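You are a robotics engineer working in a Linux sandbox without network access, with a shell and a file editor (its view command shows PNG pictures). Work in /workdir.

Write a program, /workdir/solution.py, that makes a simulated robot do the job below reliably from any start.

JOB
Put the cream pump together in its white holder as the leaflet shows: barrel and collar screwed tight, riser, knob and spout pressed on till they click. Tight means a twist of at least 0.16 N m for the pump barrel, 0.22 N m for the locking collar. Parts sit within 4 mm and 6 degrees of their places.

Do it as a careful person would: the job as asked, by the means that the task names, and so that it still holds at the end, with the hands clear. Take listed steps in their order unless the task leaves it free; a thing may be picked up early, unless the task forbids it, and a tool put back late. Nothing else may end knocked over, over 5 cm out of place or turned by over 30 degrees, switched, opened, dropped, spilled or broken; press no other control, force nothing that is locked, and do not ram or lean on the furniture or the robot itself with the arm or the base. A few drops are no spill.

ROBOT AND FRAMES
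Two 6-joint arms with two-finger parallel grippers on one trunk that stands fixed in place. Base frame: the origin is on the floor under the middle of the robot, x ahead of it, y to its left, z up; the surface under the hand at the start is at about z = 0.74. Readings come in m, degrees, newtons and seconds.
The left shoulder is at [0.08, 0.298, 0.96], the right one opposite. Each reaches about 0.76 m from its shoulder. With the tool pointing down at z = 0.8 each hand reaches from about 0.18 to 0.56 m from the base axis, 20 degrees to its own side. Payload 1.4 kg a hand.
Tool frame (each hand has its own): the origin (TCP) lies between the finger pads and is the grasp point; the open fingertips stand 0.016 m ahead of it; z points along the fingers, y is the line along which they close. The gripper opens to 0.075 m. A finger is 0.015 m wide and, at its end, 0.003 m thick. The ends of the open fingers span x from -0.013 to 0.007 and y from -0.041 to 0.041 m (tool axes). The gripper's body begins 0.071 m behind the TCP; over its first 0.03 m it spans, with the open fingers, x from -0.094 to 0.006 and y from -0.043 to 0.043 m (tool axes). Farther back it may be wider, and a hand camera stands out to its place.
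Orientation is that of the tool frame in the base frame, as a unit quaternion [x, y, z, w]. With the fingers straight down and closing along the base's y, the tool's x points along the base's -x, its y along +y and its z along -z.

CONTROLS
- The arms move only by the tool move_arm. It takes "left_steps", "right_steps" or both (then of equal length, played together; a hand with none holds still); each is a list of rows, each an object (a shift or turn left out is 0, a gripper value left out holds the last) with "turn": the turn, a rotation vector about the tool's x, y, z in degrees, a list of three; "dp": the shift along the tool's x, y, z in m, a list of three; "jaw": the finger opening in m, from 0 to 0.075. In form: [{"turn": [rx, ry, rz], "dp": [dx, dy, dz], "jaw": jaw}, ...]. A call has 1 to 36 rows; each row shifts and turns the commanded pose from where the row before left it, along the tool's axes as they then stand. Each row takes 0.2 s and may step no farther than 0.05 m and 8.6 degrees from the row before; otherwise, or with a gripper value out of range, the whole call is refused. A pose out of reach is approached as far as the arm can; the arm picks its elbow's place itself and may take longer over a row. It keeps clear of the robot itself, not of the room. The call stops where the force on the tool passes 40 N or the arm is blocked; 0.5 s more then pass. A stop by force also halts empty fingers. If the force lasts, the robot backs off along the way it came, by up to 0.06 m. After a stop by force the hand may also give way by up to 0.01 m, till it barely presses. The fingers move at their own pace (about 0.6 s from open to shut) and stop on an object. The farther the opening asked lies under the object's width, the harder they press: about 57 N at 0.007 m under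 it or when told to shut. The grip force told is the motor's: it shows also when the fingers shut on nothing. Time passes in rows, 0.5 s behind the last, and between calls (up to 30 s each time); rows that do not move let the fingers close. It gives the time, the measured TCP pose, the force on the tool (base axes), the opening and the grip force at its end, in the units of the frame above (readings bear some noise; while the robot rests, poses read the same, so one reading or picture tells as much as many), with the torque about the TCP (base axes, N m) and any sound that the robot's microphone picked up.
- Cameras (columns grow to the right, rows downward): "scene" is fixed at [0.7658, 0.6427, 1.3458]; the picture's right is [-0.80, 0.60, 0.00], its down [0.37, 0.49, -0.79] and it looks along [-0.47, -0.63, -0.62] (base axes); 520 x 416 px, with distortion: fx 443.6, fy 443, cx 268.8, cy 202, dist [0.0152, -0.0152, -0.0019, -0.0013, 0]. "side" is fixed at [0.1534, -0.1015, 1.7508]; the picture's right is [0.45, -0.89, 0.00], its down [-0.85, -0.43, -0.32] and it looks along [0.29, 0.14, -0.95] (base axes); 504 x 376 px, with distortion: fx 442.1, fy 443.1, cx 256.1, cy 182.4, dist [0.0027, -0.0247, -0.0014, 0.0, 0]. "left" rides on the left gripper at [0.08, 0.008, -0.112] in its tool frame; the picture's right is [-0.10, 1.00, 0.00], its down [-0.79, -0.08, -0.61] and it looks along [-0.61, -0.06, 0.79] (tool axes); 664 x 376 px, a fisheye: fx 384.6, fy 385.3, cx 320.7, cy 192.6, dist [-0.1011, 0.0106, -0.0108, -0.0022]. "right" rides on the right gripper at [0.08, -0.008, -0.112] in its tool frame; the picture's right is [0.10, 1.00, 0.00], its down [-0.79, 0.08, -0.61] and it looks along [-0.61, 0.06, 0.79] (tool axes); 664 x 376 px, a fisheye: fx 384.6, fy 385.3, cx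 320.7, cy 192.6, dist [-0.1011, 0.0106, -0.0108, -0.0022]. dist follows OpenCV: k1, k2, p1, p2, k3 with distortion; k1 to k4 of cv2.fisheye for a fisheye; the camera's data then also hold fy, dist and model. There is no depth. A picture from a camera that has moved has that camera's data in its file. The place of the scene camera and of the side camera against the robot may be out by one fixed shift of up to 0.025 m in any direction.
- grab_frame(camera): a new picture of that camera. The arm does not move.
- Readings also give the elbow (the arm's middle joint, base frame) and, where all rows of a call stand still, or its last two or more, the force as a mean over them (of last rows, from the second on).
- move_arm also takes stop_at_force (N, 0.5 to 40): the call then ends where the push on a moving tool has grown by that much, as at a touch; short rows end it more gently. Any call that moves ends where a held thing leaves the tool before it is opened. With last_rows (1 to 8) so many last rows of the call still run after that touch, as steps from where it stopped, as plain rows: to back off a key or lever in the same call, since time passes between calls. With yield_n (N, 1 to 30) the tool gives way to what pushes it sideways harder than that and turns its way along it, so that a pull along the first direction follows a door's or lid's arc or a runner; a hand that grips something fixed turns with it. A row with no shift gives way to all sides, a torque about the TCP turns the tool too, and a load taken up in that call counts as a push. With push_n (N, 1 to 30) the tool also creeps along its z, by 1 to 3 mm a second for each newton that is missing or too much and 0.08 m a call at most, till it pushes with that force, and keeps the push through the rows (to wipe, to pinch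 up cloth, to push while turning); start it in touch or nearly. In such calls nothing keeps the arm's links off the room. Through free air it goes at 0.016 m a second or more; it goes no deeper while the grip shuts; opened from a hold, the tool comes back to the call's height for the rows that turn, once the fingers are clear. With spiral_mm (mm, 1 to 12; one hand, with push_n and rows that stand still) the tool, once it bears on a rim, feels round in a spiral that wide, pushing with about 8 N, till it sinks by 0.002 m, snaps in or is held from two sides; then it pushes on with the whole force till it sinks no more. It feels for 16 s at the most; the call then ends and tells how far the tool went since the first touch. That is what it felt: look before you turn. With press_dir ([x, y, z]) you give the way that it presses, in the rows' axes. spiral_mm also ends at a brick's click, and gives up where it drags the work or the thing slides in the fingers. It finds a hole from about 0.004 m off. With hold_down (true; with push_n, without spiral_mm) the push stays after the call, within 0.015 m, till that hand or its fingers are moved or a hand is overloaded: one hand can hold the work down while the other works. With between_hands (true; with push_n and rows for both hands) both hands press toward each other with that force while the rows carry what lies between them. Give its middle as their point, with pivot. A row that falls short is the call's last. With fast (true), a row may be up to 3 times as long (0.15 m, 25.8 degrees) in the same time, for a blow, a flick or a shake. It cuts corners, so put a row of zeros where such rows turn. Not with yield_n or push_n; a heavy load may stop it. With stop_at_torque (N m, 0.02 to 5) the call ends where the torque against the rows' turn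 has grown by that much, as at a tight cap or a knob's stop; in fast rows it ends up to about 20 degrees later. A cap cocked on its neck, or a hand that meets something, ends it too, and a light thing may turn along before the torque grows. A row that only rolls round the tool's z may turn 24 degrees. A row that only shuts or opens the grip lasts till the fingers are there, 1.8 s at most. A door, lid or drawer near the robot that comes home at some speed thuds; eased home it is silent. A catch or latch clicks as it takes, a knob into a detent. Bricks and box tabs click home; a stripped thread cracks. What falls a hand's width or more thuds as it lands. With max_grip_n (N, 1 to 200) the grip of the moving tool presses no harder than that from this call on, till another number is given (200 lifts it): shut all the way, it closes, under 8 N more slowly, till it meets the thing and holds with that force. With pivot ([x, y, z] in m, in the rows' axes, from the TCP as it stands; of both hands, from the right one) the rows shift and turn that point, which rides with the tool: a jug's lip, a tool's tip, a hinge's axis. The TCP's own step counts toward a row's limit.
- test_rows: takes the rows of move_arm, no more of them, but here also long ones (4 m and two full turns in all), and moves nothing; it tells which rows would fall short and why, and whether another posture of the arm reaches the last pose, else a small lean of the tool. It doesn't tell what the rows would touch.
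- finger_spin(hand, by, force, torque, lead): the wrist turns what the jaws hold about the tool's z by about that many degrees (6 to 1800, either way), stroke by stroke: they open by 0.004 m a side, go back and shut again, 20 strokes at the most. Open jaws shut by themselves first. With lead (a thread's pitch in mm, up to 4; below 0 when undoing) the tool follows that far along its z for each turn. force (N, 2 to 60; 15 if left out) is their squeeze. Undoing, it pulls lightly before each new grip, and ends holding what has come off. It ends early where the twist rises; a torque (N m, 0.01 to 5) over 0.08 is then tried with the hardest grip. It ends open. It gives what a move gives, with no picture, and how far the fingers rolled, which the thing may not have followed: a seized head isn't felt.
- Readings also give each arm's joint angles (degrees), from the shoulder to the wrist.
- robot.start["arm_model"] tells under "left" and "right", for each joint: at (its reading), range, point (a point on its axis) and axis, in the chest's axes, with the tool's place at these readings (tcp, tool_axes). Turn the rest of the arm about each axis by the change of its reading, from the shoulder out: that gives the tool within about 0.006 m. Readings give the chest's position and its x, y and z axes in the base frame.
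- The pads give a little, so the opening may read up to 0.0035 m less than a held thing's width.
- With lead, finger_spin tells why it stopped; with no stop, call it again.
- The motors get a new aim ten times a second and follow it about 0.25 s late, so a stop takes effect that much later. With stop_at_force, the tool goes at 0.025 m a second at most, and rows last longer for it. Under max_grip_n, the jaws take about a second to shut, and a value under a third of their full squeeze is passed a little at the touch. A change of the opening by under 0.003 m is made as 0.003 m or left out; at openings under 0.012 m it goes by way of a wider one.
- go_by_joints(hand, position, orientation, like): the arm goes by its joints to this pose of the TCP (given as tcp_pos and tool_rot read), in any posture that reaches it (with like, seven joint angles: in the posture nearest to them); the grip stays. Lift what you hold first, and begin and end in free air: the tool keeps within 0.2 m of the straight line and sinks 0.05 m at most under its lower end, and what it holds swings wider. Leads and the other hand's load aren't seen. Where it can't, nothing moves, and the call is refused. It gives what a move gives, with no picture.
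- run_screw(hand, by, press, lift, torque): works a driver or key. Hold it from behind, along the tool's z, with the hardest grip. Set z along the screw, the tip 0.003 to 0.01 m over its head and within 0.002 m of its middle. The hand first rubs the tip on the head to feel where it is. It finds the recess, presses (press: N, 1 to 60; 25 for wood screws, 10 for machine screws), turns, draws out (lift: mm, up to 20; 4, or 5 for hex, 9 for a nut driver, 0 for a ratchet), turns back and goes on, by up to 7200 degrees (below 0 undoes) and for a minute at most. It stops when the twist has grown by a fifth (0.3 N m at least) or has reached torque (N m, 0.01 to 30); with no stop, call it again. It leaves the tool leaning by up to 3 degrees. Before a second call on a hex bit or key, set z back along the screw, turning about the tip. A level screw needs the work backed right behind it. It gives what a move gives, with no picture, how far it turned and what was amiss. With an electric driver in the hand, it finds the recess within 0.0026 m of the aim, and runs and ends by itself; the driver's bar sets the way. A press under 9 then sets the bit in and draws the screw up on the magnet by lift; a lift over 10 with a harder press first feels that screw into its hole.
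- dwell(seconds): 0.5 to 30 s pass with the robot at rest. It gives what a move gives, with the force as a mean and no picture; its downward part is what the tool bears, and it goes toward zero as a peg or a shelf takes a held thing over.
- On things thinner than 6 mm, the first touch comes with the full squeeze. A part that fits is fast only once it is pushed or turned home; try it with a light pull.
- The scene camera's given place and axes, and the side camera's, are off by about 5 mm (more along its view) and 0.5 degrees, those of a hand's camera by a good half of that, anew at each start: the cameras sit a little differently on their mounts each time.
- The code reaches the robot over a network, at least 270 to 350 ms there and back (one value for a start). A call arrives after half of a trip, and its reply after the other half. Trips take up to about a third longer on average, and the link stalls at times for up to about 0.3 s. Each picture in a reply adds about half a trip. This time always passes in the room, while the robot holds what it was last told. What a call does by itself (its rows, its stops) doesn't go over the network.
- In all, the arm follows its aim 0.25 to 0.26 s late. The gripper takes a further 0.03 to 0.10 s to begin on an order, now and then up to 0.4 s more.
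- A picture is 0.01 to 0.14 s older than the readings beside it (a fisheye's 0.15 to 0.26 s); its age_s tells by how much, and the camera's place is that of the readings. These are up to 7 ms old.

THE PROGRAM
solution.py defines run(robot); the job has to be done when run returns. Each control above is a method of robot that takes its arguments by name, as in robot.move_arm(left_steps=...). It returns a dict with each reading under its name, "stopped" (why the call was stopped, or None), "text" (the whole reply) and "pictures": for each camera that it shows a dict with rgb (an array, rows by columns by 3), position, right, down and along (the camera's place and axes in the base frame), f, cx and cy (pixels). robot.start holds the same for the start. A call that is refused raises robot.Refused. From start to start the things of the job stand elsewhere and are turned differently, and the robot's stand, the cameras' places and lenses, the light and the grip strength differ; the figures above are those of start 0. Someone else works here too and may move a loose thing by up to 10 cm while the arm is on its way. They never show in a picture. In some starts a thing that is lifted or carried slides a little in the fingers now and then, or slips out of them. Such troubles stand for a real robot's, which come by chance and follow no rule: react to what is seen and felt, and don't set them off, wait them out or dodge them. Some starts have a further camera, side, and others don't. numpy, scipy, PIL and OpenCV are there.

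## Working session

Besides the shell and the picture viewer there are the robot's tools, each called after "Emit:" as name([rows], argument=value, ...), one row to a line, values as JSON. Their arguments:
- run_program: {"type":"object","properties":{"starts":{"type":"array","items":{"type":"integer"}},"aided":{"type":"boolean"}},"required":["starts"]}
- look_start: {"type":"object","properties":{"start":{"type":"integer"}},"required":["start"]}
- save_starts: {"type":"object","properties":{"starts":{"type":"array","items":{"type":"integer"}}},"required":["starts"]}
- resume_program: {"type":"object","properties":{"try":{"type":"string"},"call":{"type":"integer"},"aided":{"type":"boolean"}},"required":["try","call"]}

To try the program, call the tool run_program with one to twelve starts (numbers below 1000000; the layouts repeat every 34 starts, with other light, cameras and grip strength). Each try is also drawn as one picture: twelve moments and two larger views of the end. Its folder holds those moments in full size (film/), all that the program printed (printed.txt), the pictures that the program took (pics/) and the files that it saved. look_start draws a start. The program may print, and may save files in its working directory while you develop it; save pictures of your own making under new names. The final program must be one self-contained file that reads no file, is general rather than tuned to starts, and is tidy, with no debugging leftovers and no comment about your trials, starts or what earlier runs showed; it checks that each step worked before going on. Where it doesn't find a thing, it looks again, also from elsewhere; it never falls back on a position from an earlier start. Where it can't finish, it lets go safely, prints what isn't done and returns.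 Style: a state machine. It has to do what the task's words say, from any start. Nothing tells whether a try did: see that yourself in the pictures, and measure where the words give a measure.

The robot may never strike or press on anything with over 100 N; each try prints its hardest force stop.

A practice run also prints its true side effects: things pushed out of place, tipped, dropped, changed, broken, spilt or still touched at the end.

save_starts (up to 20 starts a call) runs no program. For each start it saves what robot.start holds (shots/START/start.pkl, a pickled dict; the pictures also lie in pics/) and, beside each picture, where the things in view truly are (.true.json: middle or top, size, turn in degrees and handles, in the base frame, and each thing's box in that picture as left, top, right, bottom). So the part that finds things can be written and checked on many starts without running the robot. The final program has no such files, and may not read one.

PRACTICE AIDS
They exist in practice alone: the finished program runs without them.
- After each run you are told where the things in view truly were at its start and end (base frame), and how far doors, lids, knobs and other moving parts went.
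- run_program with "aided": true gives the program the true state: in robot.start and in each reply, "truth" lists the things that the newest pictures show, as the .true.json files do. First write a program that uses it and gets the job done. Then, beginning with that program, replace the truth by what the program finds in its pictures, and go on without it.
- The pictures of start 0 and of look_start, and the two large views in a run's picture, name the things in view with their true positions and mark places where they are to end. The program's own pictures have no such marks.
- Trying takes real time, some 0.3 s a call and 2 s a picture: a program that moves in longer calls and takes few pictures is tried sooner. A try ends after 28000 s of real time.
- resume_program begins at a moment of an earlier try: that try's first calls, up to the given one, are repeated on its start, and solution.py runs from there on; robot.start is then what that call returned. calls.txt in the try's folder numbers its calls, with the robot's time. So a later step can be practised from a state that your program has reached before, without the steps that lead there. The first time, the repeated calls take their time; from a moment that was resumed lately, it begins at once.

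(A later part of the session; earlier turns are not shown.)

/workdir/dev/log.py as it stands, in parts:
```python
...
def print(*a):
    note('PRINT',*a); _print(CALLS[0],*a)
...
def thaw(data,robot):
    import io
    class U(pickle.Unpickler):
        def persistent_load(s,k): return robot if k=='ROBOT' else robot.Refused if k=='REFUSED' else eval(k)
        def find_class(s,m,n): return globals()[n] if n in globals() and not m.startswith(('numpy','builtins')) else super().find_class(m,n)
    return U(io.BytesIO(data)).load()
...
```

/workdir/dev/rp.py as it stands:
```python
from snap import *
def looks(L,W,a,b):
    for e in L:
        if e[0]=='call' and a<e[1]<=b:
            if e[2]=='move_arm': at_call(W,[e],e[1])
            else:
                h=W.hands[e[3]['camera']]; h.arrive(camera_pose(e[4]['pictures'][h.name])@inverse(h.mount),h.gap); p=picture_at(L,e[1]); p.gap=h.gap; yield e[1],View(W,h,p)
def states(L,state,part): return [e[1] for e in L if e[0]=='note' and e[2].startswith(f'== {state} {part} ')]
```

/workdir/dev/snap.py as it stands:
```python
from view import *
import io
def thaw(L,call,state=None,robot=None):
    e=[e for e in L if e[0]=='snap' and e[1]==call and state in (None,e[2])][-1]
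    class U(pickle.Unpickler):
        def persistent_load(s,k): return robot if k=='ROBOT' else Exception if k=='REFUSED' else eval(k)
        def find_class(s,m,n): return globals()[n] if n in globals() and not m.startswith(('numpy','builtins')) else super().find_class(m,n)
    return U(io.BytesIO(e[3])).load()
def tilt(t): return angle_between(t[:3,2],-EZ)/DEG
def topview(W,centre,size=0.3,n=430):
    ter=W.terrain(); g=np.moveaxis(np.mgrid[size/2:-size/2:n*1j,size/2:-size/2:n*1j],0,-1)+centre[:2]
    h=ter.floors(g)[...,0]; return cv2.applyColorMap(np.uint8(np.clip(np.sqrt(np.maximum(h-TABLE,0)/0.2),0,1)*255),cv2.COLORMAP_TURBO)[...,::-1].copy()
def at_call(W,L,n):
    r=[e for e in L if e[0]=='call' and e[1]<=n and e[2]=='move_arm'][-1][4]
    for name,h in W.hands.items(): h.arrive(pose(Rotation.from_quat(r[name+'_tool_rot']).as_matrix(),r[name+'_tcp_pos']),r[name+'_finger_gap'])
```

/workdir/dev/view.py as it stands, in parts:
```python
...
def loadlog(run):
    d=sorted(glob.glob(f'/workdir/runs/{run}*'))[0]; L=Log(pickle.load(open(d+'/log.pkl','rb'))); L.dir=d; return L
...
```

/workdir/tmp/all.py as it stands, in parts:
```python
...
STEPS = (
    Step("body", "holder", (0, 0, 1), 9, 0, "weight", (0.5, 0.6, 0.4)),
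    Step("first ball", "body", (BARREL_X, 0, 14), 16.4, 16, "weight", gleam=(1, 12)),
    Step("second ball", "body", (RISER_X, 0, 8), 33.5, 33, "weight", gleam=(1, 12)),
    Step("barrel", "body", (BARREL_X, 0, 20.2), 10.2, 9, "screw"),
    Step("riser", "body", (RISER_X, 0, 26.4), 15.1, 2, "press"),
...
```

View /workdir/tmp/a.png

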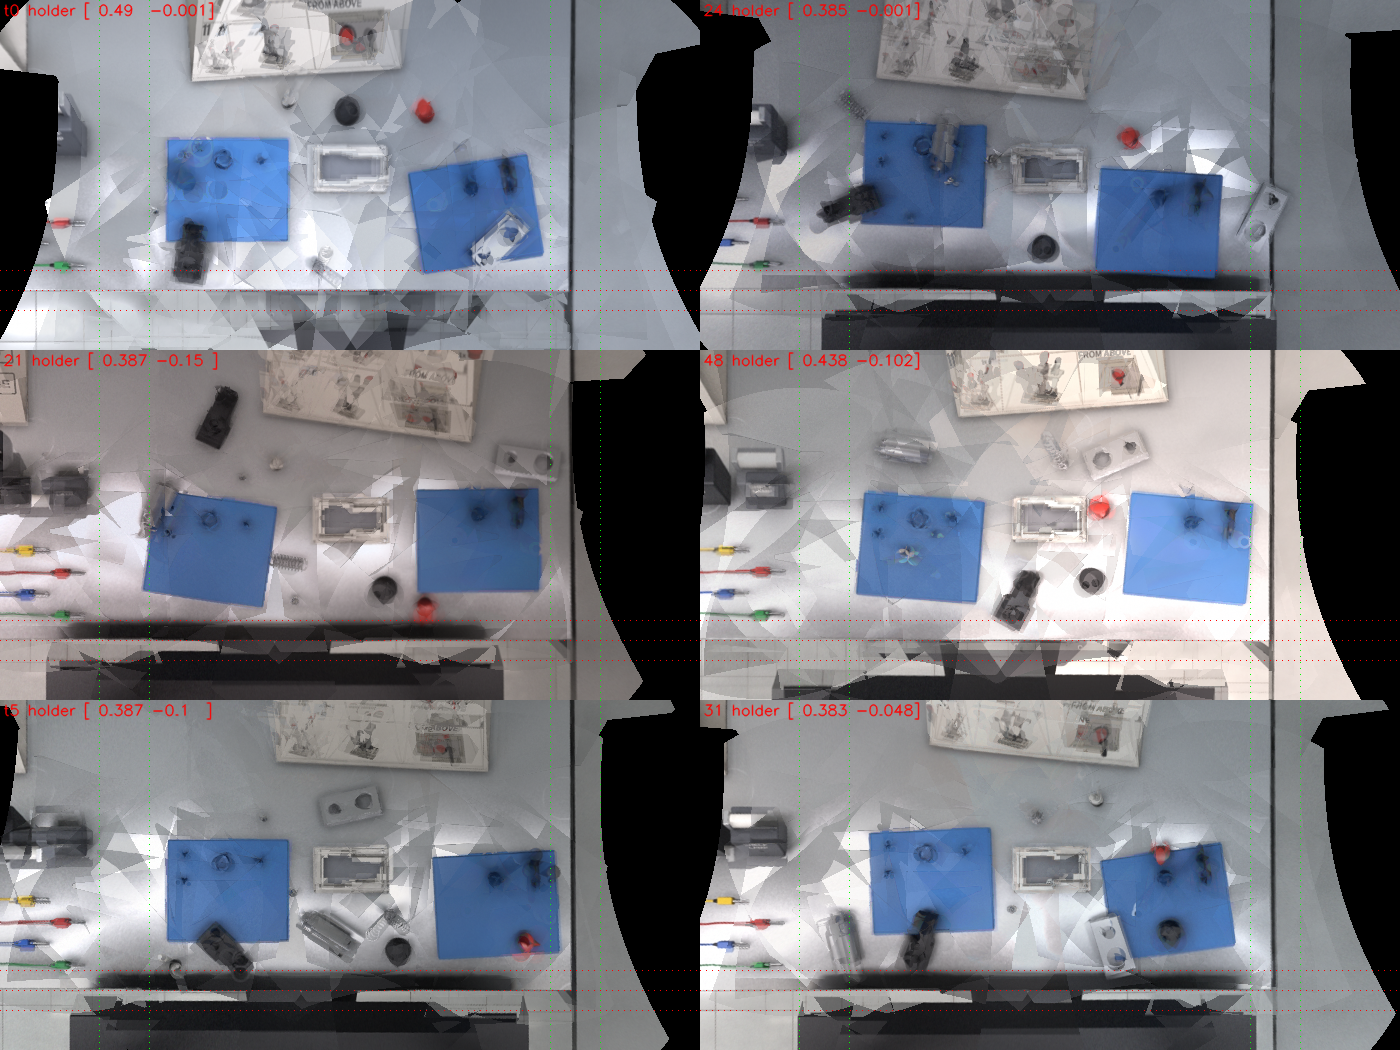

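```bash
cd /workdir && grep -v "^[0-9]*      " runs/034_start58/notes.txt | cut -c1-190 | sed -n 3,75p
```

```text
44 == plan body t=110 cpu=54
44   plan plunger [401.  94. 751.] t102 y-11 | left cost 1.7 at [ 0.  0. 40.] tilt 2>4 ('to', array([282., 117., 754.]), np.float64(-0.1))
44 == fetch body t=110 cpu=62
46     look l plunger 0.27/62 plunger [401.  94. 751.] t102 y-11
48     look l plunger 0.41/91 plunger [407.  86. 757.] t93 y1
50     look l plunger 0.38/97 plunger [407.  86. 757.] t93 y1
52   < grip strain [-0.5 -0.4 -0.5] F [-3.  3.  1.] gap 13.0 off [-0.1  0.   0.1  0.   1.3 -0.2]
54     look l plunger 0.47/81 [-68.5 -68.8  70.1  37.    0.3   6.2]
54 == shift body t=157 cpu=63
56     look l plunger 0.63/79 [-72.6 -72.7  67.2  34.3   0.1  10.4]
68     look l plunger 0.67/77 plunger [285.  79. 751.] t98 y-2
68 == plan body t=175 cpu=64
68   plan body [318. 397. 767.] t6 y112 | left cost 1.6 at [35.  0. 33.] tilt 4>10 seat
68 == fetch body t=175 cpu=65
71     look l body 0.67/81 body [316. 399. 767.] t5 y112
73     look l body 0.66/98 body [316. 400. 767.] t5 y112
75     look l body 0.65/107 body [316. 399. 767.] t5 y112
76   < grip strain [-0.4  0.1 -0.3] F [-3. -1.  0.] gap 30.7 off [-0.  -0.1 -0.4 -0.5  0.4 -0.8]
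78     look l body 0.65/97 [ -22.8 -169.     1.6   39.1   -9.3   35.8]
78 == insert body t=194 cpu=66
81     look l body 0.56/96 [ -22.9 -169.1    1.5   38.9   -9.3   36. ]
82     look l holder 0.27/56 body 0.56/95 [ 0.3 -0.6  0.4  4.7  4.5 30.9]
82   < watch right False
86     look l holder 0.43/95 body 0.51/96 [ 0.  -0.   0.2 -0.2 -0.7 13. ]
90     look l holder 0.33/79 body 0.51/96 [ 0.  -0.3 -0.1  0.8  1.2 14.7]
94     look l holder 0.38/97 body 0.55/97 [ 3.2  2.5 -0.3 -3.8  1.3 14.8]
97   < align None [ 0.   0.  -0.2 -0.  -0.1 12.7] strain [-0.1 -0.  -0.1] F [-1. -0. -1.] gap 30.7
97   < offer None [ 0.   0.  -0.2 -0.  -0.1 12.7] strain [-0.1 -0.  -0.1] F [-1. -0. -1.] gap 30.7
98   > feel [-0.1  0.1 -0.2 -0.8 -0.  11. ] strain [0.  0.7 4.2] F [-0. -2.  7.] gap 30.7
106   < feel False [-0.5  1.   0.2 -0.4  1.4 11.6] strain [-1.2  3.3  3. ] F [-7.  6.  4.] gap 30.7
106   < lower False [-0.5  1.   0.2 -0.4  1.4 11.6] strain [-1.2  3.3  3. ] F [-7.  6.  4.] gap 30.7
109     look l body 0.52/95 [ -22.8 -168.6    2.2   39.2   -9.1   35.5]
110     look l holder 0.30/81 body 0.52/96 [-3.5 -1.1  0.1  2.6 -0.6 17.6]
110   < watch right False
114     look l holder 0.32/93 body 0.52/96 [-0.1 -0.1  0.  -1.2  0.4 13.6]
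118     look l holder 0.35/87 body 0.52/96 [ 0.2 -0.1  0.1  0.2  0.6 13.5]
120   < align None [-0.  -0.  -0.   0.  -0.1 12.6] strain [-0.  -0.  -0.2] F [ 2. -1. -3.] gap 30.7
120   < offer None [-0.  -0.  -0.   0.  -0.1 12.6] strain [-0.  -0.  -0.2] F [ 2. -1. -3.] gap 30.7
124   < lower True [-0.   0.2  0.1 -0.4 -0.5  0.8] strain [-0.4  0.2  3.3] F [-0.  0.  0.] gap 30.7
124 == fasten body t=263 cpu=69
124 == check body t=263 cpu=69
128   < watch left True
129     look l holder 0.53/152 body 0.64/98 [-0.3  0.2  0.1  0.4 -0.1  0.2]
129   < measure True [-0.3  0.2  0.1  0.4 -0.1 -0.8] strain [-0.1 -0.2  1. ] F [1. 1. 2.] gap 74.8
129 == advance body t=274 cpu=70
129 PRINT The body is in place.
129 == plan first ball t=274 cpu=70
129   plan first ball [295. 283. 755.] t0 y0 | left cost 1.3 at [0. 0. 7.] tilt 0>0 seat
129 == fetch first ball t=274 cpu=72
132     look l 
134     look l first ball 0.57/13 first ball [296. 283. 755.] t0 y0
136     look l first ball 0.55/14 first ball [296. 283. 755.] t0 y0
137   < grip strain [-0.4  0.4 -0.3] F [-0. -0.  3.] gap 11.9 off [-0.   0.  -0.   0.4  0.  -0. ]
139     look l first ball 0.59/8 [ -0.  179.9   0.   -1.3  -0.   20.8]
139 == insert first ball t=288 cpu=73
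141     look l first ball 0.56/8 [ -0.  179.8  -0.1  -1.9   0.1  21.7]
142     look l body 0.61/86 first ball 0.58/8 [ -0.5  -0.4 134.1 -28.7   0.8  48.7]
146     look l body 0.60/93 first ball 0.56/8 [ -0.3   0.2 134.2 -29.    0.6  34.3]
146   < align None [ 0.   0.3  0.   0.4 -0.4 20.3] strain [ 0.2 -0.  -0.3] F [-4.  2.  0.] gap 11.9
146   < offer None [ 0.   0.3  0.   0.4 -0.4 20.3] strain [ 0.2 -0.  -0.3] F [-4.  2.  0.] gap 11.9
148   < lower True [ 0.1  0.3 -0.  -0.3 -0.1 11.9] strain [-0.5 -0.4  0.2] F [-2.  1.  2.] gap 11.9
148 == fasten first ball t=302 cpu=74
148 == check first ball t=302 cpu=74
151   < watch left True
152     look l body 0.71/92 body [386.   1. 768.] t0 y-90
152   < measure True [0. 0. 0. 0. 0. 0.] strain [ 0.  0. -0.] F [-3.  1.  2.] gap 74.8
152 == advance first ball t=308 cpu=75
152 PRINT The first ball is in place.
152 == plan second ball t=308 cpu=75
152   plan second ball [366. 198. 755.] t0 y0 | left cost 1.6 at [0. 0. 7.] tilt 0>0 seat
152 == fetch second ball t=308 cpu=76
155     look l 
157     look l second ball 0.62/13 second ball [367. 197. 755.] t0 y-0
```

```bash
cd /workdir && grep -v "^[0-9]*      " runs/034_start58/notes.txt | cut -c1-190 | sed -n 76,135p; cd dev; python view.py 034_start58 177p,179p,181p,177,152,82,94,129 body 0.16
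```

```text
159     look l second ball 0.64/14 second ball [367. 197. 755.] t0 y-0
160   < grip strain [-0.7 -0.2 -0.7] F [-1.  1.  0.] gap 11.9 off [-0.2  0.   0.4  0.2  0.8  0.7]
162     look l second ball 0.36/8 [143.1 109.    0.2   0.8   0.   19.8]
162     NOT SEEN
162 == insert second ball t=326 cpu=77
165     look l second ball 0.71/8 [143.1 109.    0.4   0.2  -0.1  19.7]
166     look l body 0.58/64 second ball 0.72/8 [   0.2    0.7 -120.8   35.5    1.6   60.7]
168     look l body 0.56/64 second ball 0.63/9 [  -0.1    0.4 -120.7   34.1   -1.1   45.2]
170     look l body 0.55/64 second ball 0.62/9 [  -0.1    0.3 -120.7   35.1   -0.2   44.5]
170   < align None [-0.3  0.  -0.   0.1  0.2 36.5] strain [ 0.   0.1 -0.3] F [-5.  4.  0.] gap 11.9
170   < offer None [-0.3  0.  -0.   0.1  0.2 36.5] strain [ 0.   0.1 -0.3] F [-5.  4.  0.] gap 11.9
172   < lower True [-0.1 -0.2 -0.   0.1  0.8 29.8] strain [-0.2 -0.4  2.4] F [ 4. -3.  0.] gap 11.9
172 == fasten second ball t=344 cpu=78
172 == check second ball t=344 cpu=78
176   < watch left True
177     look l body 0.33/84 body [386.   0. 769.] t0 y-90
178   < watch left True
179     look l body 0.42/98 body [387.   1. 768.] t0 y-90
180   < watch left True
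181     look l body 0.34/105 body [387.   1. 768.] t0 y-90
181   < measure False [0. 0. 0. 0. 0. 0.] strain [-0.2  0.  -0.5] F [ 6. -2. -0.] gap 75.1
181 PRINT Setback: the second ball is not on its seat.
181 == recover second ball t=364 cpu=81
181 == survey second ball t=364 cpu=81
257 == plan second ball t=592 cpu=118
257   plan second ball [386. -34. 762.] t0 y-90 | left cost 1.6 at [0. 0. 7.] tilt 0>0 seat
257 == check second ball t=592 cpu=118
259   < watch left True
260     look l body 0.38/102 body [386.   0. 768.] t0 y-90
261   < watch left True
262     look l body 0.36/109 body [386.   0. 768.] t0 y-90
263   < watch left True
264     look l body 0.46/89 body [387.   1. 768.] t0 y-90
264   < measure False [0. 0. 0. 0. 0. 0.] strain [ 0.5 -0.6  0.5] F [-2.  4.  1.] gap 75.1
264 PRINT Setback: the second ball is not on its seat.
264 == recover second ball t=625 cpu=122
264 == survey second ball t=625 cpu=122
339 == plan second ball t=833 cpu=150
339   plan second ball [387. -34. 762.] t0 y-90 | left cost 1.6 at [0. 0. 7.] tilt 0>0 seat
339 == check second ball t=833 cpu=150
341   < watch left True
342     look l body 0.37/105 body [386.   0. 768.] t0 y-90
343   < watch left True
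344     look l body 0.38/106 body [386.   0. 768.] t0 y-90
345   < watch left True
346     look l body 0.45/92 body [387.   1. 768.] t0 y-90
346   < measure False [0. 0. 0. 0. 0. 0.] strain [ 0.6 -0.4  0.2] F [-0.  1.  1.] gap 74.8
346 PRINT Setback: the second ball is not on its seat.
346 == recover second ball t=866 cpu=153
346 == survey second ball t=866 cpu=153
421 == plan second ball t=1084 cpu=186
421 PRINT Setback: no way to bring the second ball.
421 == finish second ball t=1084 cpu=187
421 PRINT Not done: second ball, barrel, riser, spring, plunger, cover, collar, knob, spout
```

View /workdir/tmp/a.png

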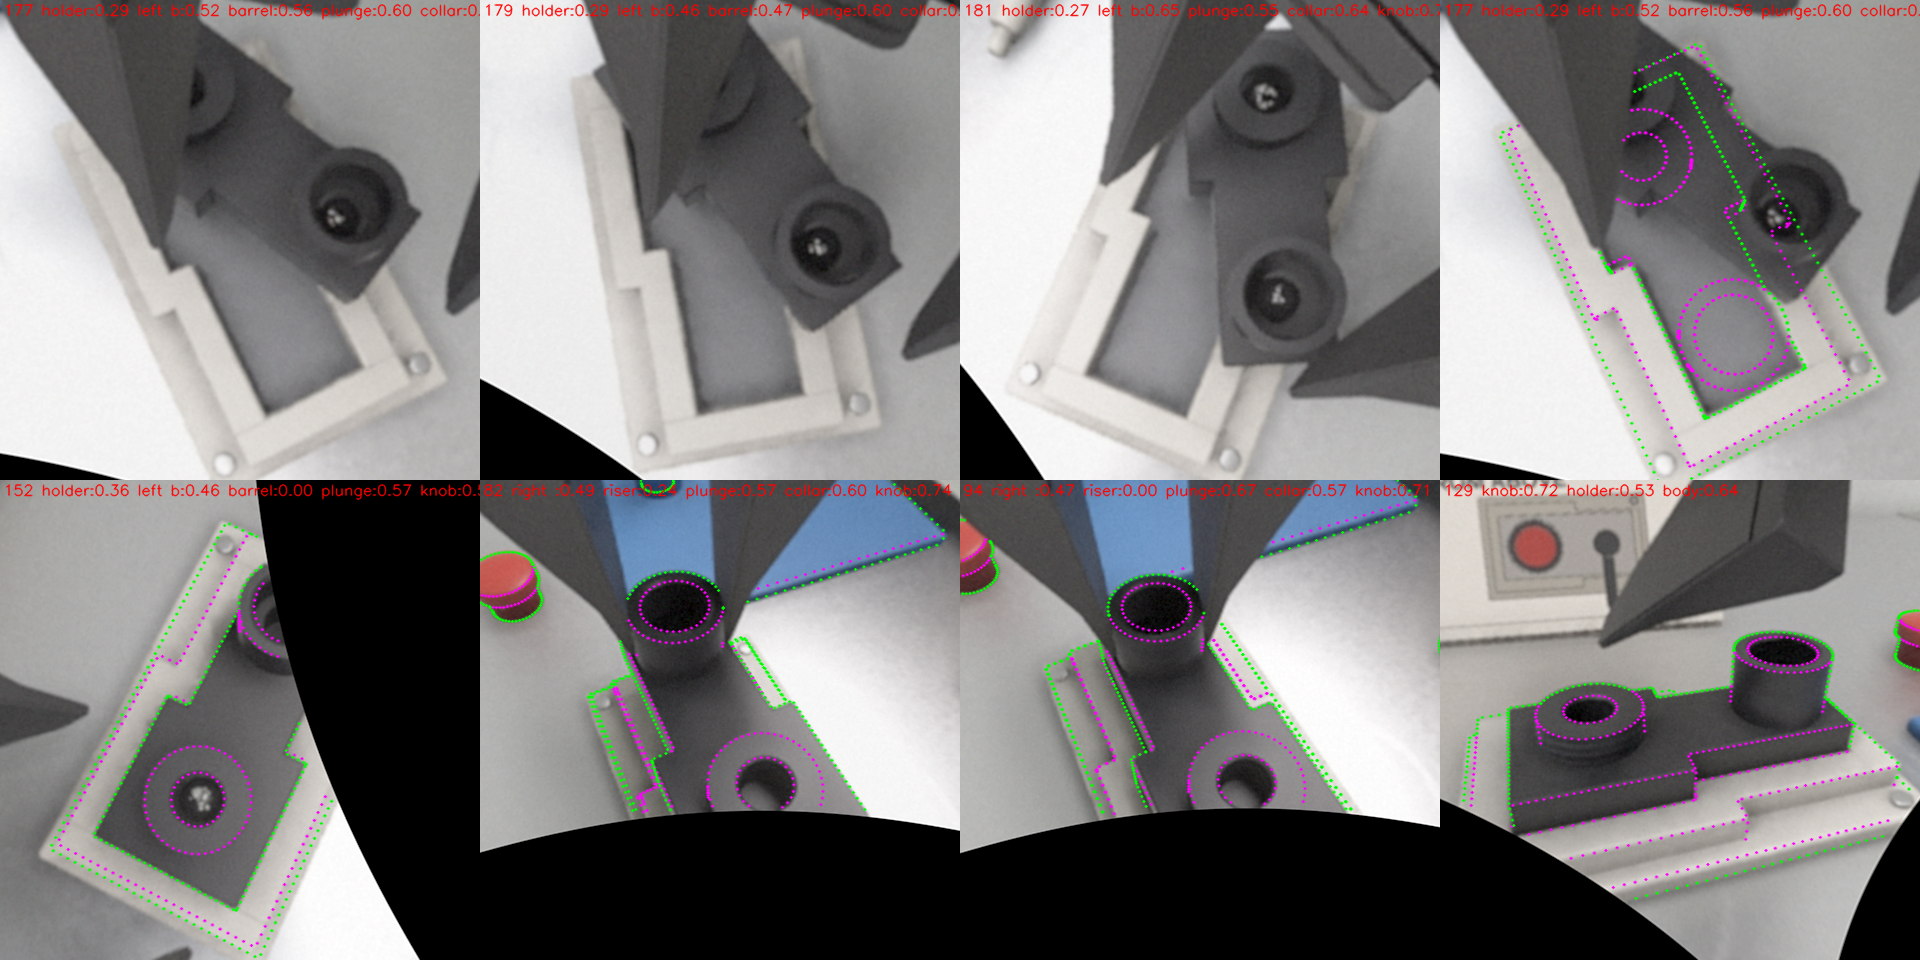

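```bash
cd /workdir && grep -v "^[0-9]*      " runs/034_start56/notes.txt | cut -c1-190 | awk '($1>=44 && $1<=125) || ($1>=224)' | grep -v "look . holder"| head -100
```

```text
44 == plan body t=108 cpu=52
44   plan body [628. 434. 761.] t1 y-37 | left cost 2.8 at [35.  0. 33.] tilt 40>40 seat
44 == fetch body t=108 cpu=55
46     look l body 0.72/69 body [626. 433. 762.] t1 y-37
48     look l body 0.68/119 body [625. 434. 761.] t1 y-37
50     look l body 0.66/135 body [625. 434. 762.] t1 y-37
51   < grip strain [ 0.4  0.1 -0.1] F [-8. -2.  4.] gap 30.7 off [-0.2  0.2  0.  -0.6 -0.7 -0.1]
53     look l body 0.65/129 [  53.9 -131.   -19.6   40.8   25.    17.6]
53 == insert body t=149 cpu=55
54   > move_arm stopped in row 5 (left hand): the held thing left the tool; the commanded pose is now the measured one stopped in row 5 (left hand): the held thing left the tool; the command
54 PRINT Setback: the body slipped out of the fingers.
54 == recover body t=152 cpu=55
54 == survey body t=152 cpu=56
92 == plan body t=258 cpu=72
92   plan body [628. 378. 761.] t1 y-52 | left cost 2.7 at [35.  0. 33.] tilt 41>40 seat
92 == fetch body t=258 cpu=74
94     look l body 0.74/82 body [626. 378. 762.] t1 y-52
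96     look l body 0.69/125 body [626. 378. 762.] t1 y-52
98     look l body 0.68/144 body [626. 378. 762.] t0 y-52
99   < grip strain [-0.6  0.1 -1. ] F [-1. -0.  2.] gap 31.4 off [-0.1  0.1 -0.4  0.1  0.5  1.7]
101     look l body 0.69/135 [  71.9 -123.3  -26.7   33.2   30.8   21.6]
101 == insert body t=286 cpu=75
103     look l body 0.56/135 [  71.8 -123.9  -26.    33.6   30.7   21.3]
106   < watch right True
122   < align None [ 0.1 -0.   0.1 -0.5  0.3 13.2] strain [0.1 0.2 0.1] F [-0.  0. -4.] gap 31.4
122   < offer None [ 0.1 -0.   0.1 -0.5  0.3 13.2] strain [0.1 0.2 0.1] F [-0.  0. -4.] gap 31.4
123   > feel [ 0.1 -0.   0.1 -0.4  0.3 11.2] strain [0.  0.1 4. ] F [-1. -0.  1.] gap 31.4
224     look l body 0.68/87 body [491.  51. 769.] t0 y-90
224   < measure True [0. 0. 0. 0. 0. 0.] strain [0.3 0.1 0.4] F [ 1. -1.  2.] gap 74.9
224 == advance second ball t=474 cpu=91
224 PRINT The second ball is in place.
224 == plan barrel t=474 cpu=91
224   plan barrel [630.  46. 761.] t90 y-28 | right cost 8.1 at [ 0.  0. 70.] tilt 50>40 ('to', array([266.,  36., 740.]), np.float64(1.0))
224 == fetch barrel t=474 cpu=96
228     look r barrel 0.63/105 barrel [631.  46. 762.] t91 y-29
230     look r barrel 0.62/140 barrel [630.  46. 762.] t91 y-29
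232     look r barrel 0.64/133 barrel [630.  46. 762.] t91 y-29
234   < grip strain [-0.5  0.3 -0.3] F [2. 1. 1.] gap 40.1 off [-0.2  0.   0.2  0.   0.7 -0.2]
236     look r barrel 0.66/129 [-103.9  103.3  -37.5  -46.8   -0.9   63. ]
236 == shift barrel t=507 cpu=104
238     look r barrel 0.63/131 [-103.9  103.   -37.2  -46.8   -1.4   63. ]
247     look r barrel 0.64/108 barrel [267.  37. 791.] t1 y-135
247 == plan barrel t=533 cpu=105
247   plan barrel [267.  37. 791.] t1 y172 | left cost 2.1 at [ 0.  0. 70.] tilt 21>20 seat
247 == fetch barrel t=533 cpu=107
251     look l barrel 0.61/95 barrel [268.  38. 791.] t0 y172
254     look l barrel 0.66/137 barrel [268.  38. 791.] t0 y172
256     look l barrel 0.65/141 barrel [268.  39. 791.] t0 y172
257   < grip strain [ 0.5  0.2 -0.5] F [1. 0. 0.] gap 39.4 off [ 0.1 -0.   0.2  0.1  0.4  0.4]
259     look l barrel 0.66/129 [  99.1 -130.2  -17.7   23.3   -0.5   69.7]
259 == insert barrel t=560 cpu=109
261     look l barrel 0.63/128 [  99.1 -130.2  -17.8   23.5   -0.6   69.5]
262     look l body 0.65/49 barrel 0.63/129 [  0.3   0.2 -15.9 -26.2   0.6  51.5]
263   < watch right True
264     look r body 0.66/42 barrel 0.66/39 [  0.6  -0.1 -15.7 -25.8   1.6  51.2]
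268     look l body 0.65/48 barrel 0.63/129 [ -0.5   0.3 -15.7 -29.4  -2.3  32.3]
269     look r body 0.60/30 barrel 0.61/39 [ -0.5   0.3 -15.7 -29.2  -2.   32. ]
273     look l body 0.62/49 barrel 0.62/129 [  0.7   0.  -15.4 -30.   -0.6  32.2]
274     look r body 0.56/29 barrel 0.60/40 [  0.5  -0.2 -15.8 -27.8  -2.9  31.1]
278     look l body 0.65/61 barrel 0.62/128 [ -0.9   0.4 -15.2 -29.5  -0.6  31.2]
279     look r body 0.35/32 barrel 0.61/39 [ -0.4   0.7 -14.7 -34.5   1.8  33. ]
282   < align None [ 0.   0.4 -0.  -1.7 -0.2 13.2] strain [ 0.1  0.5 -0.4] F [-7.  3. -4.] gap 39.4
282   < offer None [ 0.   0.4 -0.  -1.7 -0.2 13.2] strain [ 0.1  0.5 -0.4] F [-7.  3. -4.] gap 39.4
283   < lower True [-0.1  0.4  0.  -1.7 -0.5 11.9] strain [-0.   0.5  4.7] F [ 5. -3.  8.] gap 39.4
283 == fasten barrel t=592 cpu=112
294   > move_arm None heard: thud
296 PRINT Setback: the barrel slipped out of the fingers.
296 == recover barrel t=618 cpu=112
296 == survey barrel t=618 cpu=112
335 == plan barrel t=726 cpu=128
335   plan barrel [416.  74. 764.] t99 y-92 | left cost 6.8 at [ 0.  0. 50.] tilt 49>50 ('to', array([422., 244., 748.]), np.float64(1.0))
335 == fetch barrel t=726 cpu=133
337     look l barrel 0.57/45 barrel [416.  74. 766.] t100 y-91
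339     look l barrel 0.46/152 barrel [417.  74. 765.] t100 y-91
342     look l barrel 0.45/159 barrel [417.  74. 765.] t100 y-91
344   < grip strain [-0.1  0.1 -0.1] F [-2.  1. -1.] gap 40.6 off [-0.1 -0.  -0.1 -0.   0.7 -0.6]
346     look l barrel 0.63/145 [-94.4  94.5 -49.1 -45.1   0.2  35.1]
346 == shift barrel t=760 cpu=135
348     look l barrel 0.72/159 [-89.6  89.6 -53.6 -48.2   0.1  29.5]
349 PRINT Setback: the left hand met something.
349 == recover barrel t=769 cpu=135
351     look l barrel 0.65/146 [-86.1  85.8 -56.5 -49.9  -0.3  25.3]
362     look l barrel 0.71/72 barrel [416.  69. 767.] t104 y-93
362 == survey barrel t=789 cpu=136
399 == plan barrel t=888 cpu=151
399   plan barrel [414.  68. 767.] t103 y-93 | left cost 6.7 at [ 0.  0. 50.] tilt 53>50 ('to', array([242., 144., 740.]), np.float64(1.0))
399 == fetch barrel t=888 cpu=156
401     look l barrel 0.77/41 barrel [415.  67. 767.] t104 y-93
403     look l barrel 0.63/158 barrel [415.  67. 768.] t104 y-93
405     look l barrel 0.67/163 barrel [415.  68. 768.] t104 y-93
407   < grip strain [-0.5 -0.6 -0.2] F [-2.  2.  2.] gap 39.4 off [-0.2 -0.  -0.2 -0.   0.3 -0.3]
409     look l barrel 0.58/154 [-98.1  97.  -44.9 -38.4  -0.5  36.6]
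409 == shift barrel t=921 cpu=158
411     look l barrel 0.32/169 [-98.1  97.  -44.9 -38.4  -0.5  36.7]
411     NOT SEEN
412 PRINT Setback: the left hand met something.
412 == recover barrel t=933 cpu=159
414     look l barrel 0.37/115 [-98.1  97.  -44.9 -38.4  -0.5  36.7]
414     NOT SEEN
415 PRINT Setback: the left hand met something.
```

View /workdir/runs/034_start56/film.png

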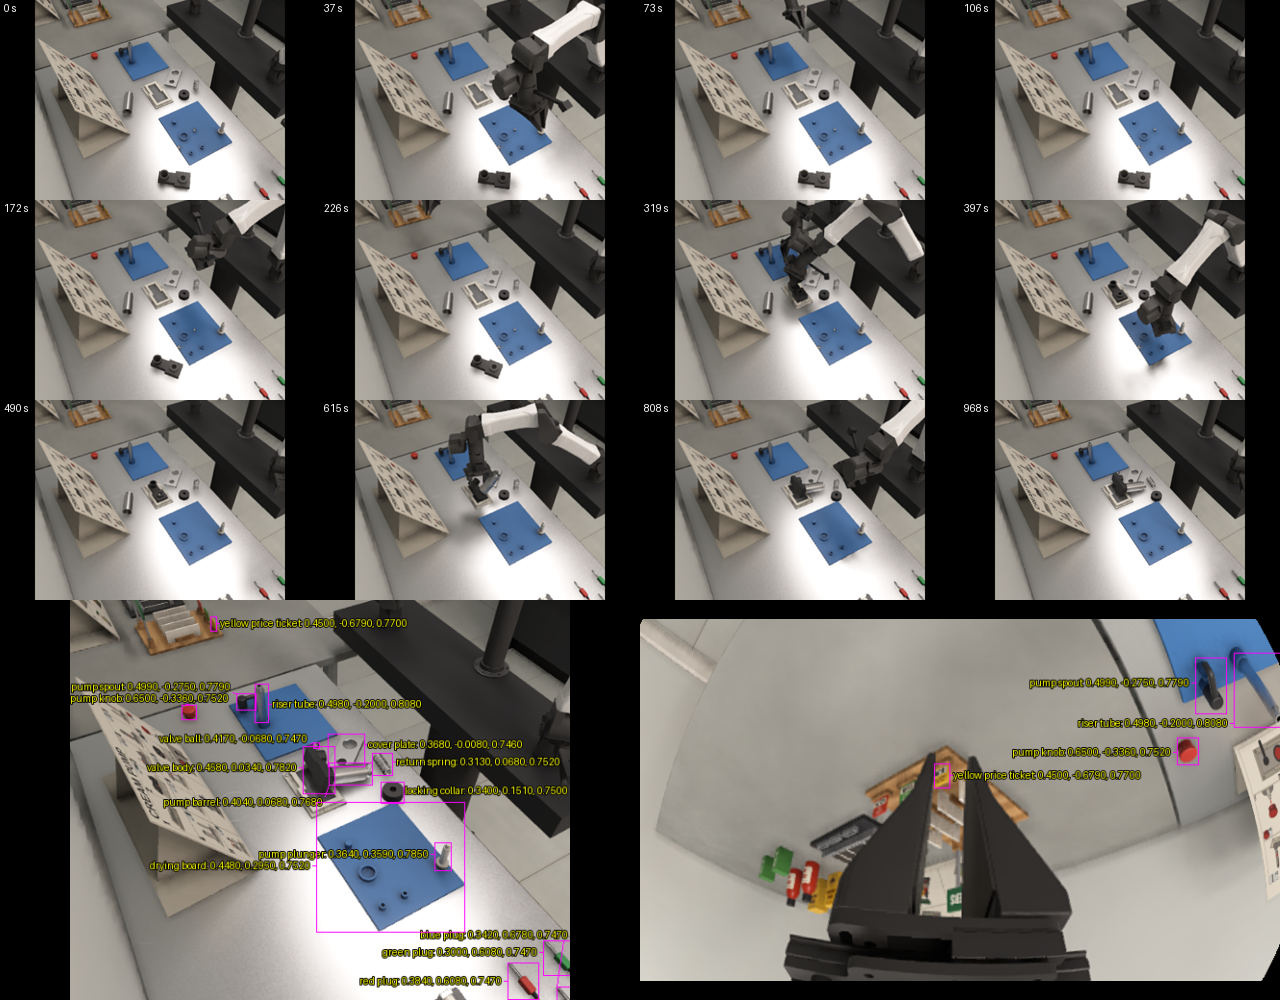

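```bash
cd /workdir/dev && cat rd.py | head -20; python rd.py 034_start56 281 297; python view.py 034_start56 264,269,274,279,262,268,273,278 body 0.16
```

```text
"rd.py RUN from to: readings"
from view import *
L=loadlog(sys.argv[1])
for e in L:
    if e[0]=='call' and int(sys.argv[2])<=e[1]<=int(sys.argv[3]) and e[2]=='move_arm':
        n='left' if 'left_steps' in e[3] else 'right'; r=e[4]; R=e[3][n+'_steps']
        print(e[1],n[0],len(R),'rows',(np.array(r[n+'_tcp_pos'])*1e3).round(1),'F',np.round(r[n+'_force']),'T',np.round(r[n+'_wrist_torque'],2),'gap %.1f'%(r[n+'_finger_gap']*1e3),np.round(r[n+'_joint angles']),r.get('heard') or '',(r['stopped'] or '')[:30])
281 l 1 rows [488.4  77.2 862. ] F [ 6. -3.  1.] T [ 0.19  0.05 -0.02] gap 39.4 [27. 40.  0. 77. 41. 87. -2.]  
282 l 1 rows [488.1  76.9 861.9] F [-7.  3. -4.] T [ 0.03 -0.11 -0.06] gap 39.4 [27. 40.  0. 78. 41. 87. -2.]  
283 l 3 rows [488.   76.9 860.6] F [ 5. -3.  8.] T [0.42 0.04 0.03] gap 39.4 [27. 40.  0. 78. 40. 87. -2.]  
284 r 18 rows [ 235.9 -476.6 1006.3] F [ 1.  1. -0.] T [ 0.04 -0.05 -0.02] gap 74.9 [-46. -12.   0. 109.  64.  90.   1.]  
285 l 3 rows [489.3  79.4 859.6] F [-7.  2.  7.] T [ 0.5  -0.09  0.14] gap 39.4 [ 26.  40.   0.  78.  41.  82. -17.]  
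286 l 3 rows [490.9  78.7 859.9] F [-2.  1.  9.] T [ 0.48 -0.07  0.15] gap 39.4 [ 25.  42.   0.  75.  44.  77. -33.]  
287 l 3 rows [492.3  78.8 859.5] F [-9.  3.  8.] T [ 0.37 -0.15  0.13] gap 39.4 [ 25.  44.   0.  71.  50.  72. -49.]  
288 l 3 rows [492.5  79.2 859.2] F [-4.  0.  9.] T [ 0.34 -0.11  0.1 ] gap 39.4 [ 24.  47.   0.  66.  58.  69. -66.]  
289 l 3 rows [493.2  79.5 858.8] F [-9.  2.  8.] T [ 0.34 -0.11  0.1 ] gap 39.4 [ 24.  51.   0.  58.  67.  67. -83.]  
290 l 3 rows [494.2  79.5 858.6] F [-9.  4.  8.] T [ 0.27 -0.18  0.13] gap 39.4 [  24.   56.    0.   49.   78.   67. -100.]  
291 l 1 rows [494.2  79.6 859.6] F [-11.   4.   1.] T [ 0.2  -0.08  0.11] gap 39.4 [  24.   56.    0.   49.   78.   67. -100.]  
292 l 1 rows [494.8  79.  857.9] F [-7.  2.  1.] T [0.09 0.01 0.04] gap 51.4 [  24.   56.    0.   49.   78.   67. -100.]  
293 l 29 rows [496.7  70.2 857.1] F [-2.  2.  1.] T [ 0.08  0.01 -0.06] gap 51.4 [ 29.  57.   0.  48.  78. 107. 106.]  
294 l 1 rows [496.4  70.3 855. ] F [ 2. -0.  3.] T [ 0.1   0.01 -0.07] gap 51.4 [ 29.  57.   0.  48.  78. 107. 106.] thud 
295 l 1 rows [495.5  71.1 853.3] F [ 3. -1.  1.] T [ 0.    0.01 -0.05] gap 51.4 [ 29.  57.   0.  47.  79. 107. 106.]  
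296 l 1 rows [495.6  71.1 853.1] F [-0.  0.  1.] T [-0.01 -0.01 -0.03] gap 0.0 [ 29.  57.   0.  47.  79. 107. 106.]  
297 l 23 rows [ 241.   472.5 1010.1] F [3. 2. 3.] T [0.01 0.08 0.05] gap 0.0 [-45. -13.   0. 109.  65.  89.   2.]  
```

View /workdir/tmp/a.png

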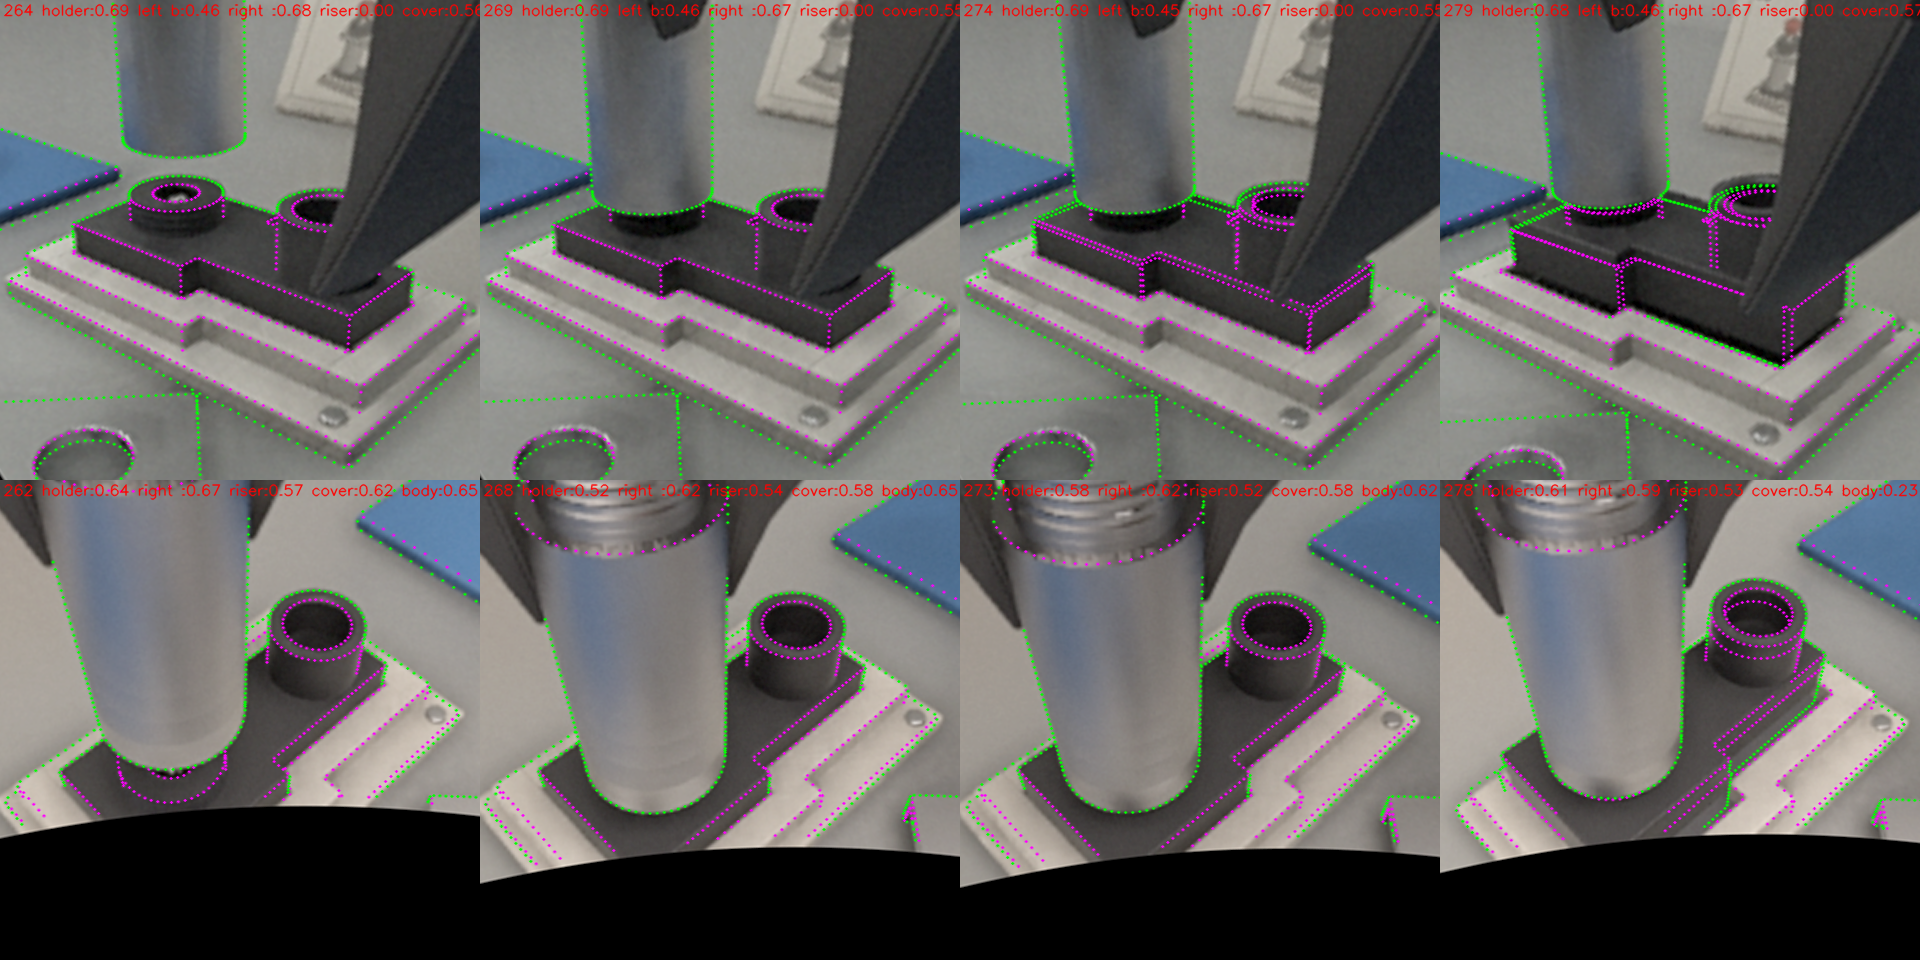

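```bash
cd /workdir/dev && python rd.py 034_start56 260 281 | cut -c1-120; python - <<'E'
from rp import *
# lowest believed height reached before 'lower' in all screw/press offers, relative to clear
for run in ['033_start%d'%s for s in (34,35,40,44)]+['034_start%d'%s for s in (49,50,51,52,53,54,55,56,57)]:
    L=loadlog(run); out=[]
    for st in STEPS:
        for n in states(L,'insert',st.part)[:1]:
            e=next((e for e in L if e[0]=='note' and e[1]>n and e[2].startswith('  < offer')),None)
            if not e: continue
            job=thaw(L,n,'insert'); name=job.arm.name
            h=float(e[2].split('[')[1].split(']')[0].split()[-1])
            z=[c[4][name+'_tcp_pos'][2]*1e3 for c in L if c[0]=='call' and c[2]=='move_arm' and n<c[1]<=e[1]]
            out.append('%s %.1f'%(st.part[:3],min(z)-z[-1]+h-st.clear))
    print(run[-2:],' '.join(out))
E
```

```text
260 l 14 rows [486.5  74.2 874.4] F [-6.  4. -2.] T [-0.06 -0.04 -0.06] gap 39.4 [27. 39.  0. 76. 43. 87. -2.]  
263 r 19 rows [396.3 -73.9 807. ] F [-1.  0.  4.] T [-0.04  0.03  0.05] gap 74.9 [ 20.  29.   0. 121.   2.  66.  46.]  
265 l 2 rows [484.7  77.2 857.6] F [-1.  0.  2.] T [0.03 0.1  0.  ] gap 39.4 [27. 40.  0. 78. 41. 87. -2.]  
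266 l 1 rows [485.   77.3 857. ] F [-4. -0. -1.] T [ 0.01  0.08 -0.01] gap 39.4 [27. 40.  0. 78. 41. 87. -2.]  
267 l 1 rows [485.1  77.6 855.6] F [ 4. -3. -1.] T [-0.01  0.01  0.01] gap 39.4 [27. 40.  0. 78. 40. 87. -2.]  
270 l 1 rows [485.9  78.7 855.8] F [-3.  1. -4.] T [-0.01 -0.06  0.04] gap 39.4 [27. 40.  0. 78. 40. 87. -2.]  
271 l 1 rows [485.7  79.  855.7] F [ 7. -3. -5.] T [-0.01  0.    0.01] gap 39.4 [27. 40.  0. 79. 40. 87. -2.]  
272 l 1 rows [485.8  79.  856.3] F [-1. -0. -6.] T [-0.02 -0.07  0.07] gap 39.4 [27. 40.  0. 79. 40. 87. -2.]  
275 l 1 rows [490.   79.5 862.6] F [-9.  4. -4.] T [-0.07 -0.02  0.02] gap 39.4 [26. 40.  0. 77. 41. 87. -2.]  
276 l 1 rows [490.3  80.1 861.7] F [-2. -1. -2.] T [0.06 0.02 0.07] gap 39.4 [26. 41.  0. 77. 41. 87. -2.]  
277 l 1 rows [490.2  79.9 861.6] F [ 6. -4.  3.] T [0.18 0.02 0.07] gap 39.4 [26. 41.  0. 77. 42. 87. -2.]  
280 l 1 rows [489.  78. 862.] F [ 5. -3.  2.] T [0.19 0.02 0.04] gap 39.4 [26. 40.  0. 77. 41. 87. -2.]  
281 l 1 rows [488.4  77.2 862. ] F [ 6. -3.  1.] T [ 0.19  0.05 -0.02] gap 39.4 [27. 40.  0. 77. 41. 87. -2.]  
34 bod 4.3 fir 2.1 sec 1.6 bar 2.7 ris 3.1 spr -1.0 plu 4.3 cov 3.1 col 1.8 kno 4.0 spo 0.0
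35 bod -4.6 fir 1.0 sec 0.5 bar 1.1 ris 1.8 spr 3.8 plu 2.0 cov 1.4 col 3.6 kno 4.0 spo 0.9
40 bod -0.9 fir 1.3 sec 1.8 bar 2.5 ris 1.4 spr 2.3 plu 4.8 cov 2.1 col 2.6 kno 1.4 spo 3.4
44 bod 3.3 fir 1.8 sec 3.5 bar 3.9 ris 2.6 spr 1.6 plu 3.2 cov 3.4 col 2.0 kno 3.2 spo 4.0
49 bod -1.2 fir 1.7 sec 0.6 bar 2.4 ris 3.8 spr 2.7 plu 2.6 cov 0.2 col 1.5 kno 1.0 spo 2.4
50 bod 0.9 fir 3.9 sec -0.4 bar 4.2 ris 2.8 spr 1.4 plu 2.1 cov 3.7 col 2.5 kno 2.1 spo 3.0
51 bod 1.0 fir -0.5 sec 3.2 bar 1.8 ris 2.9 spr 2.2 plu 2.8 cov 1.7 col 0.7 kno 1.9 spo 2.6
52 bod 1.3 fir 4.4 sec 0.2 bar 2.4 ris 0.8 spr 3.8 plu 3.5 cov 3.0 col 1.6 kno 0.4 spo 2.9
53 bod -5.8 fir 0.6 sec 1.5 bar 3.4 ris 0.7 spr 1.6 plu 0.0
54 bod -3.6 fir 3.1 sec 3.2 bar 3.6 ris 3.2 spr 3.4 plu 2.8 cov 3.7 col 2.9 kno 3.2 spo 3.1
55 bod -2.8 fir 3.4 sec 1.8 bar 3.2 ris 2.5 spr 2.6 plu 3.7 cov 3.2 col 2.4 kno 2.2 spo 3.3
56 bod -19.7 fir 2.2 sec 0.5 bar -3.3
57 bod 1.0 fir 2.6 sec -0.5 bar 2.1 ris 1.8 spr 1.3 plu 2.9 cov 3.7 col 1.8 kno 1.2 spo 1.6
```

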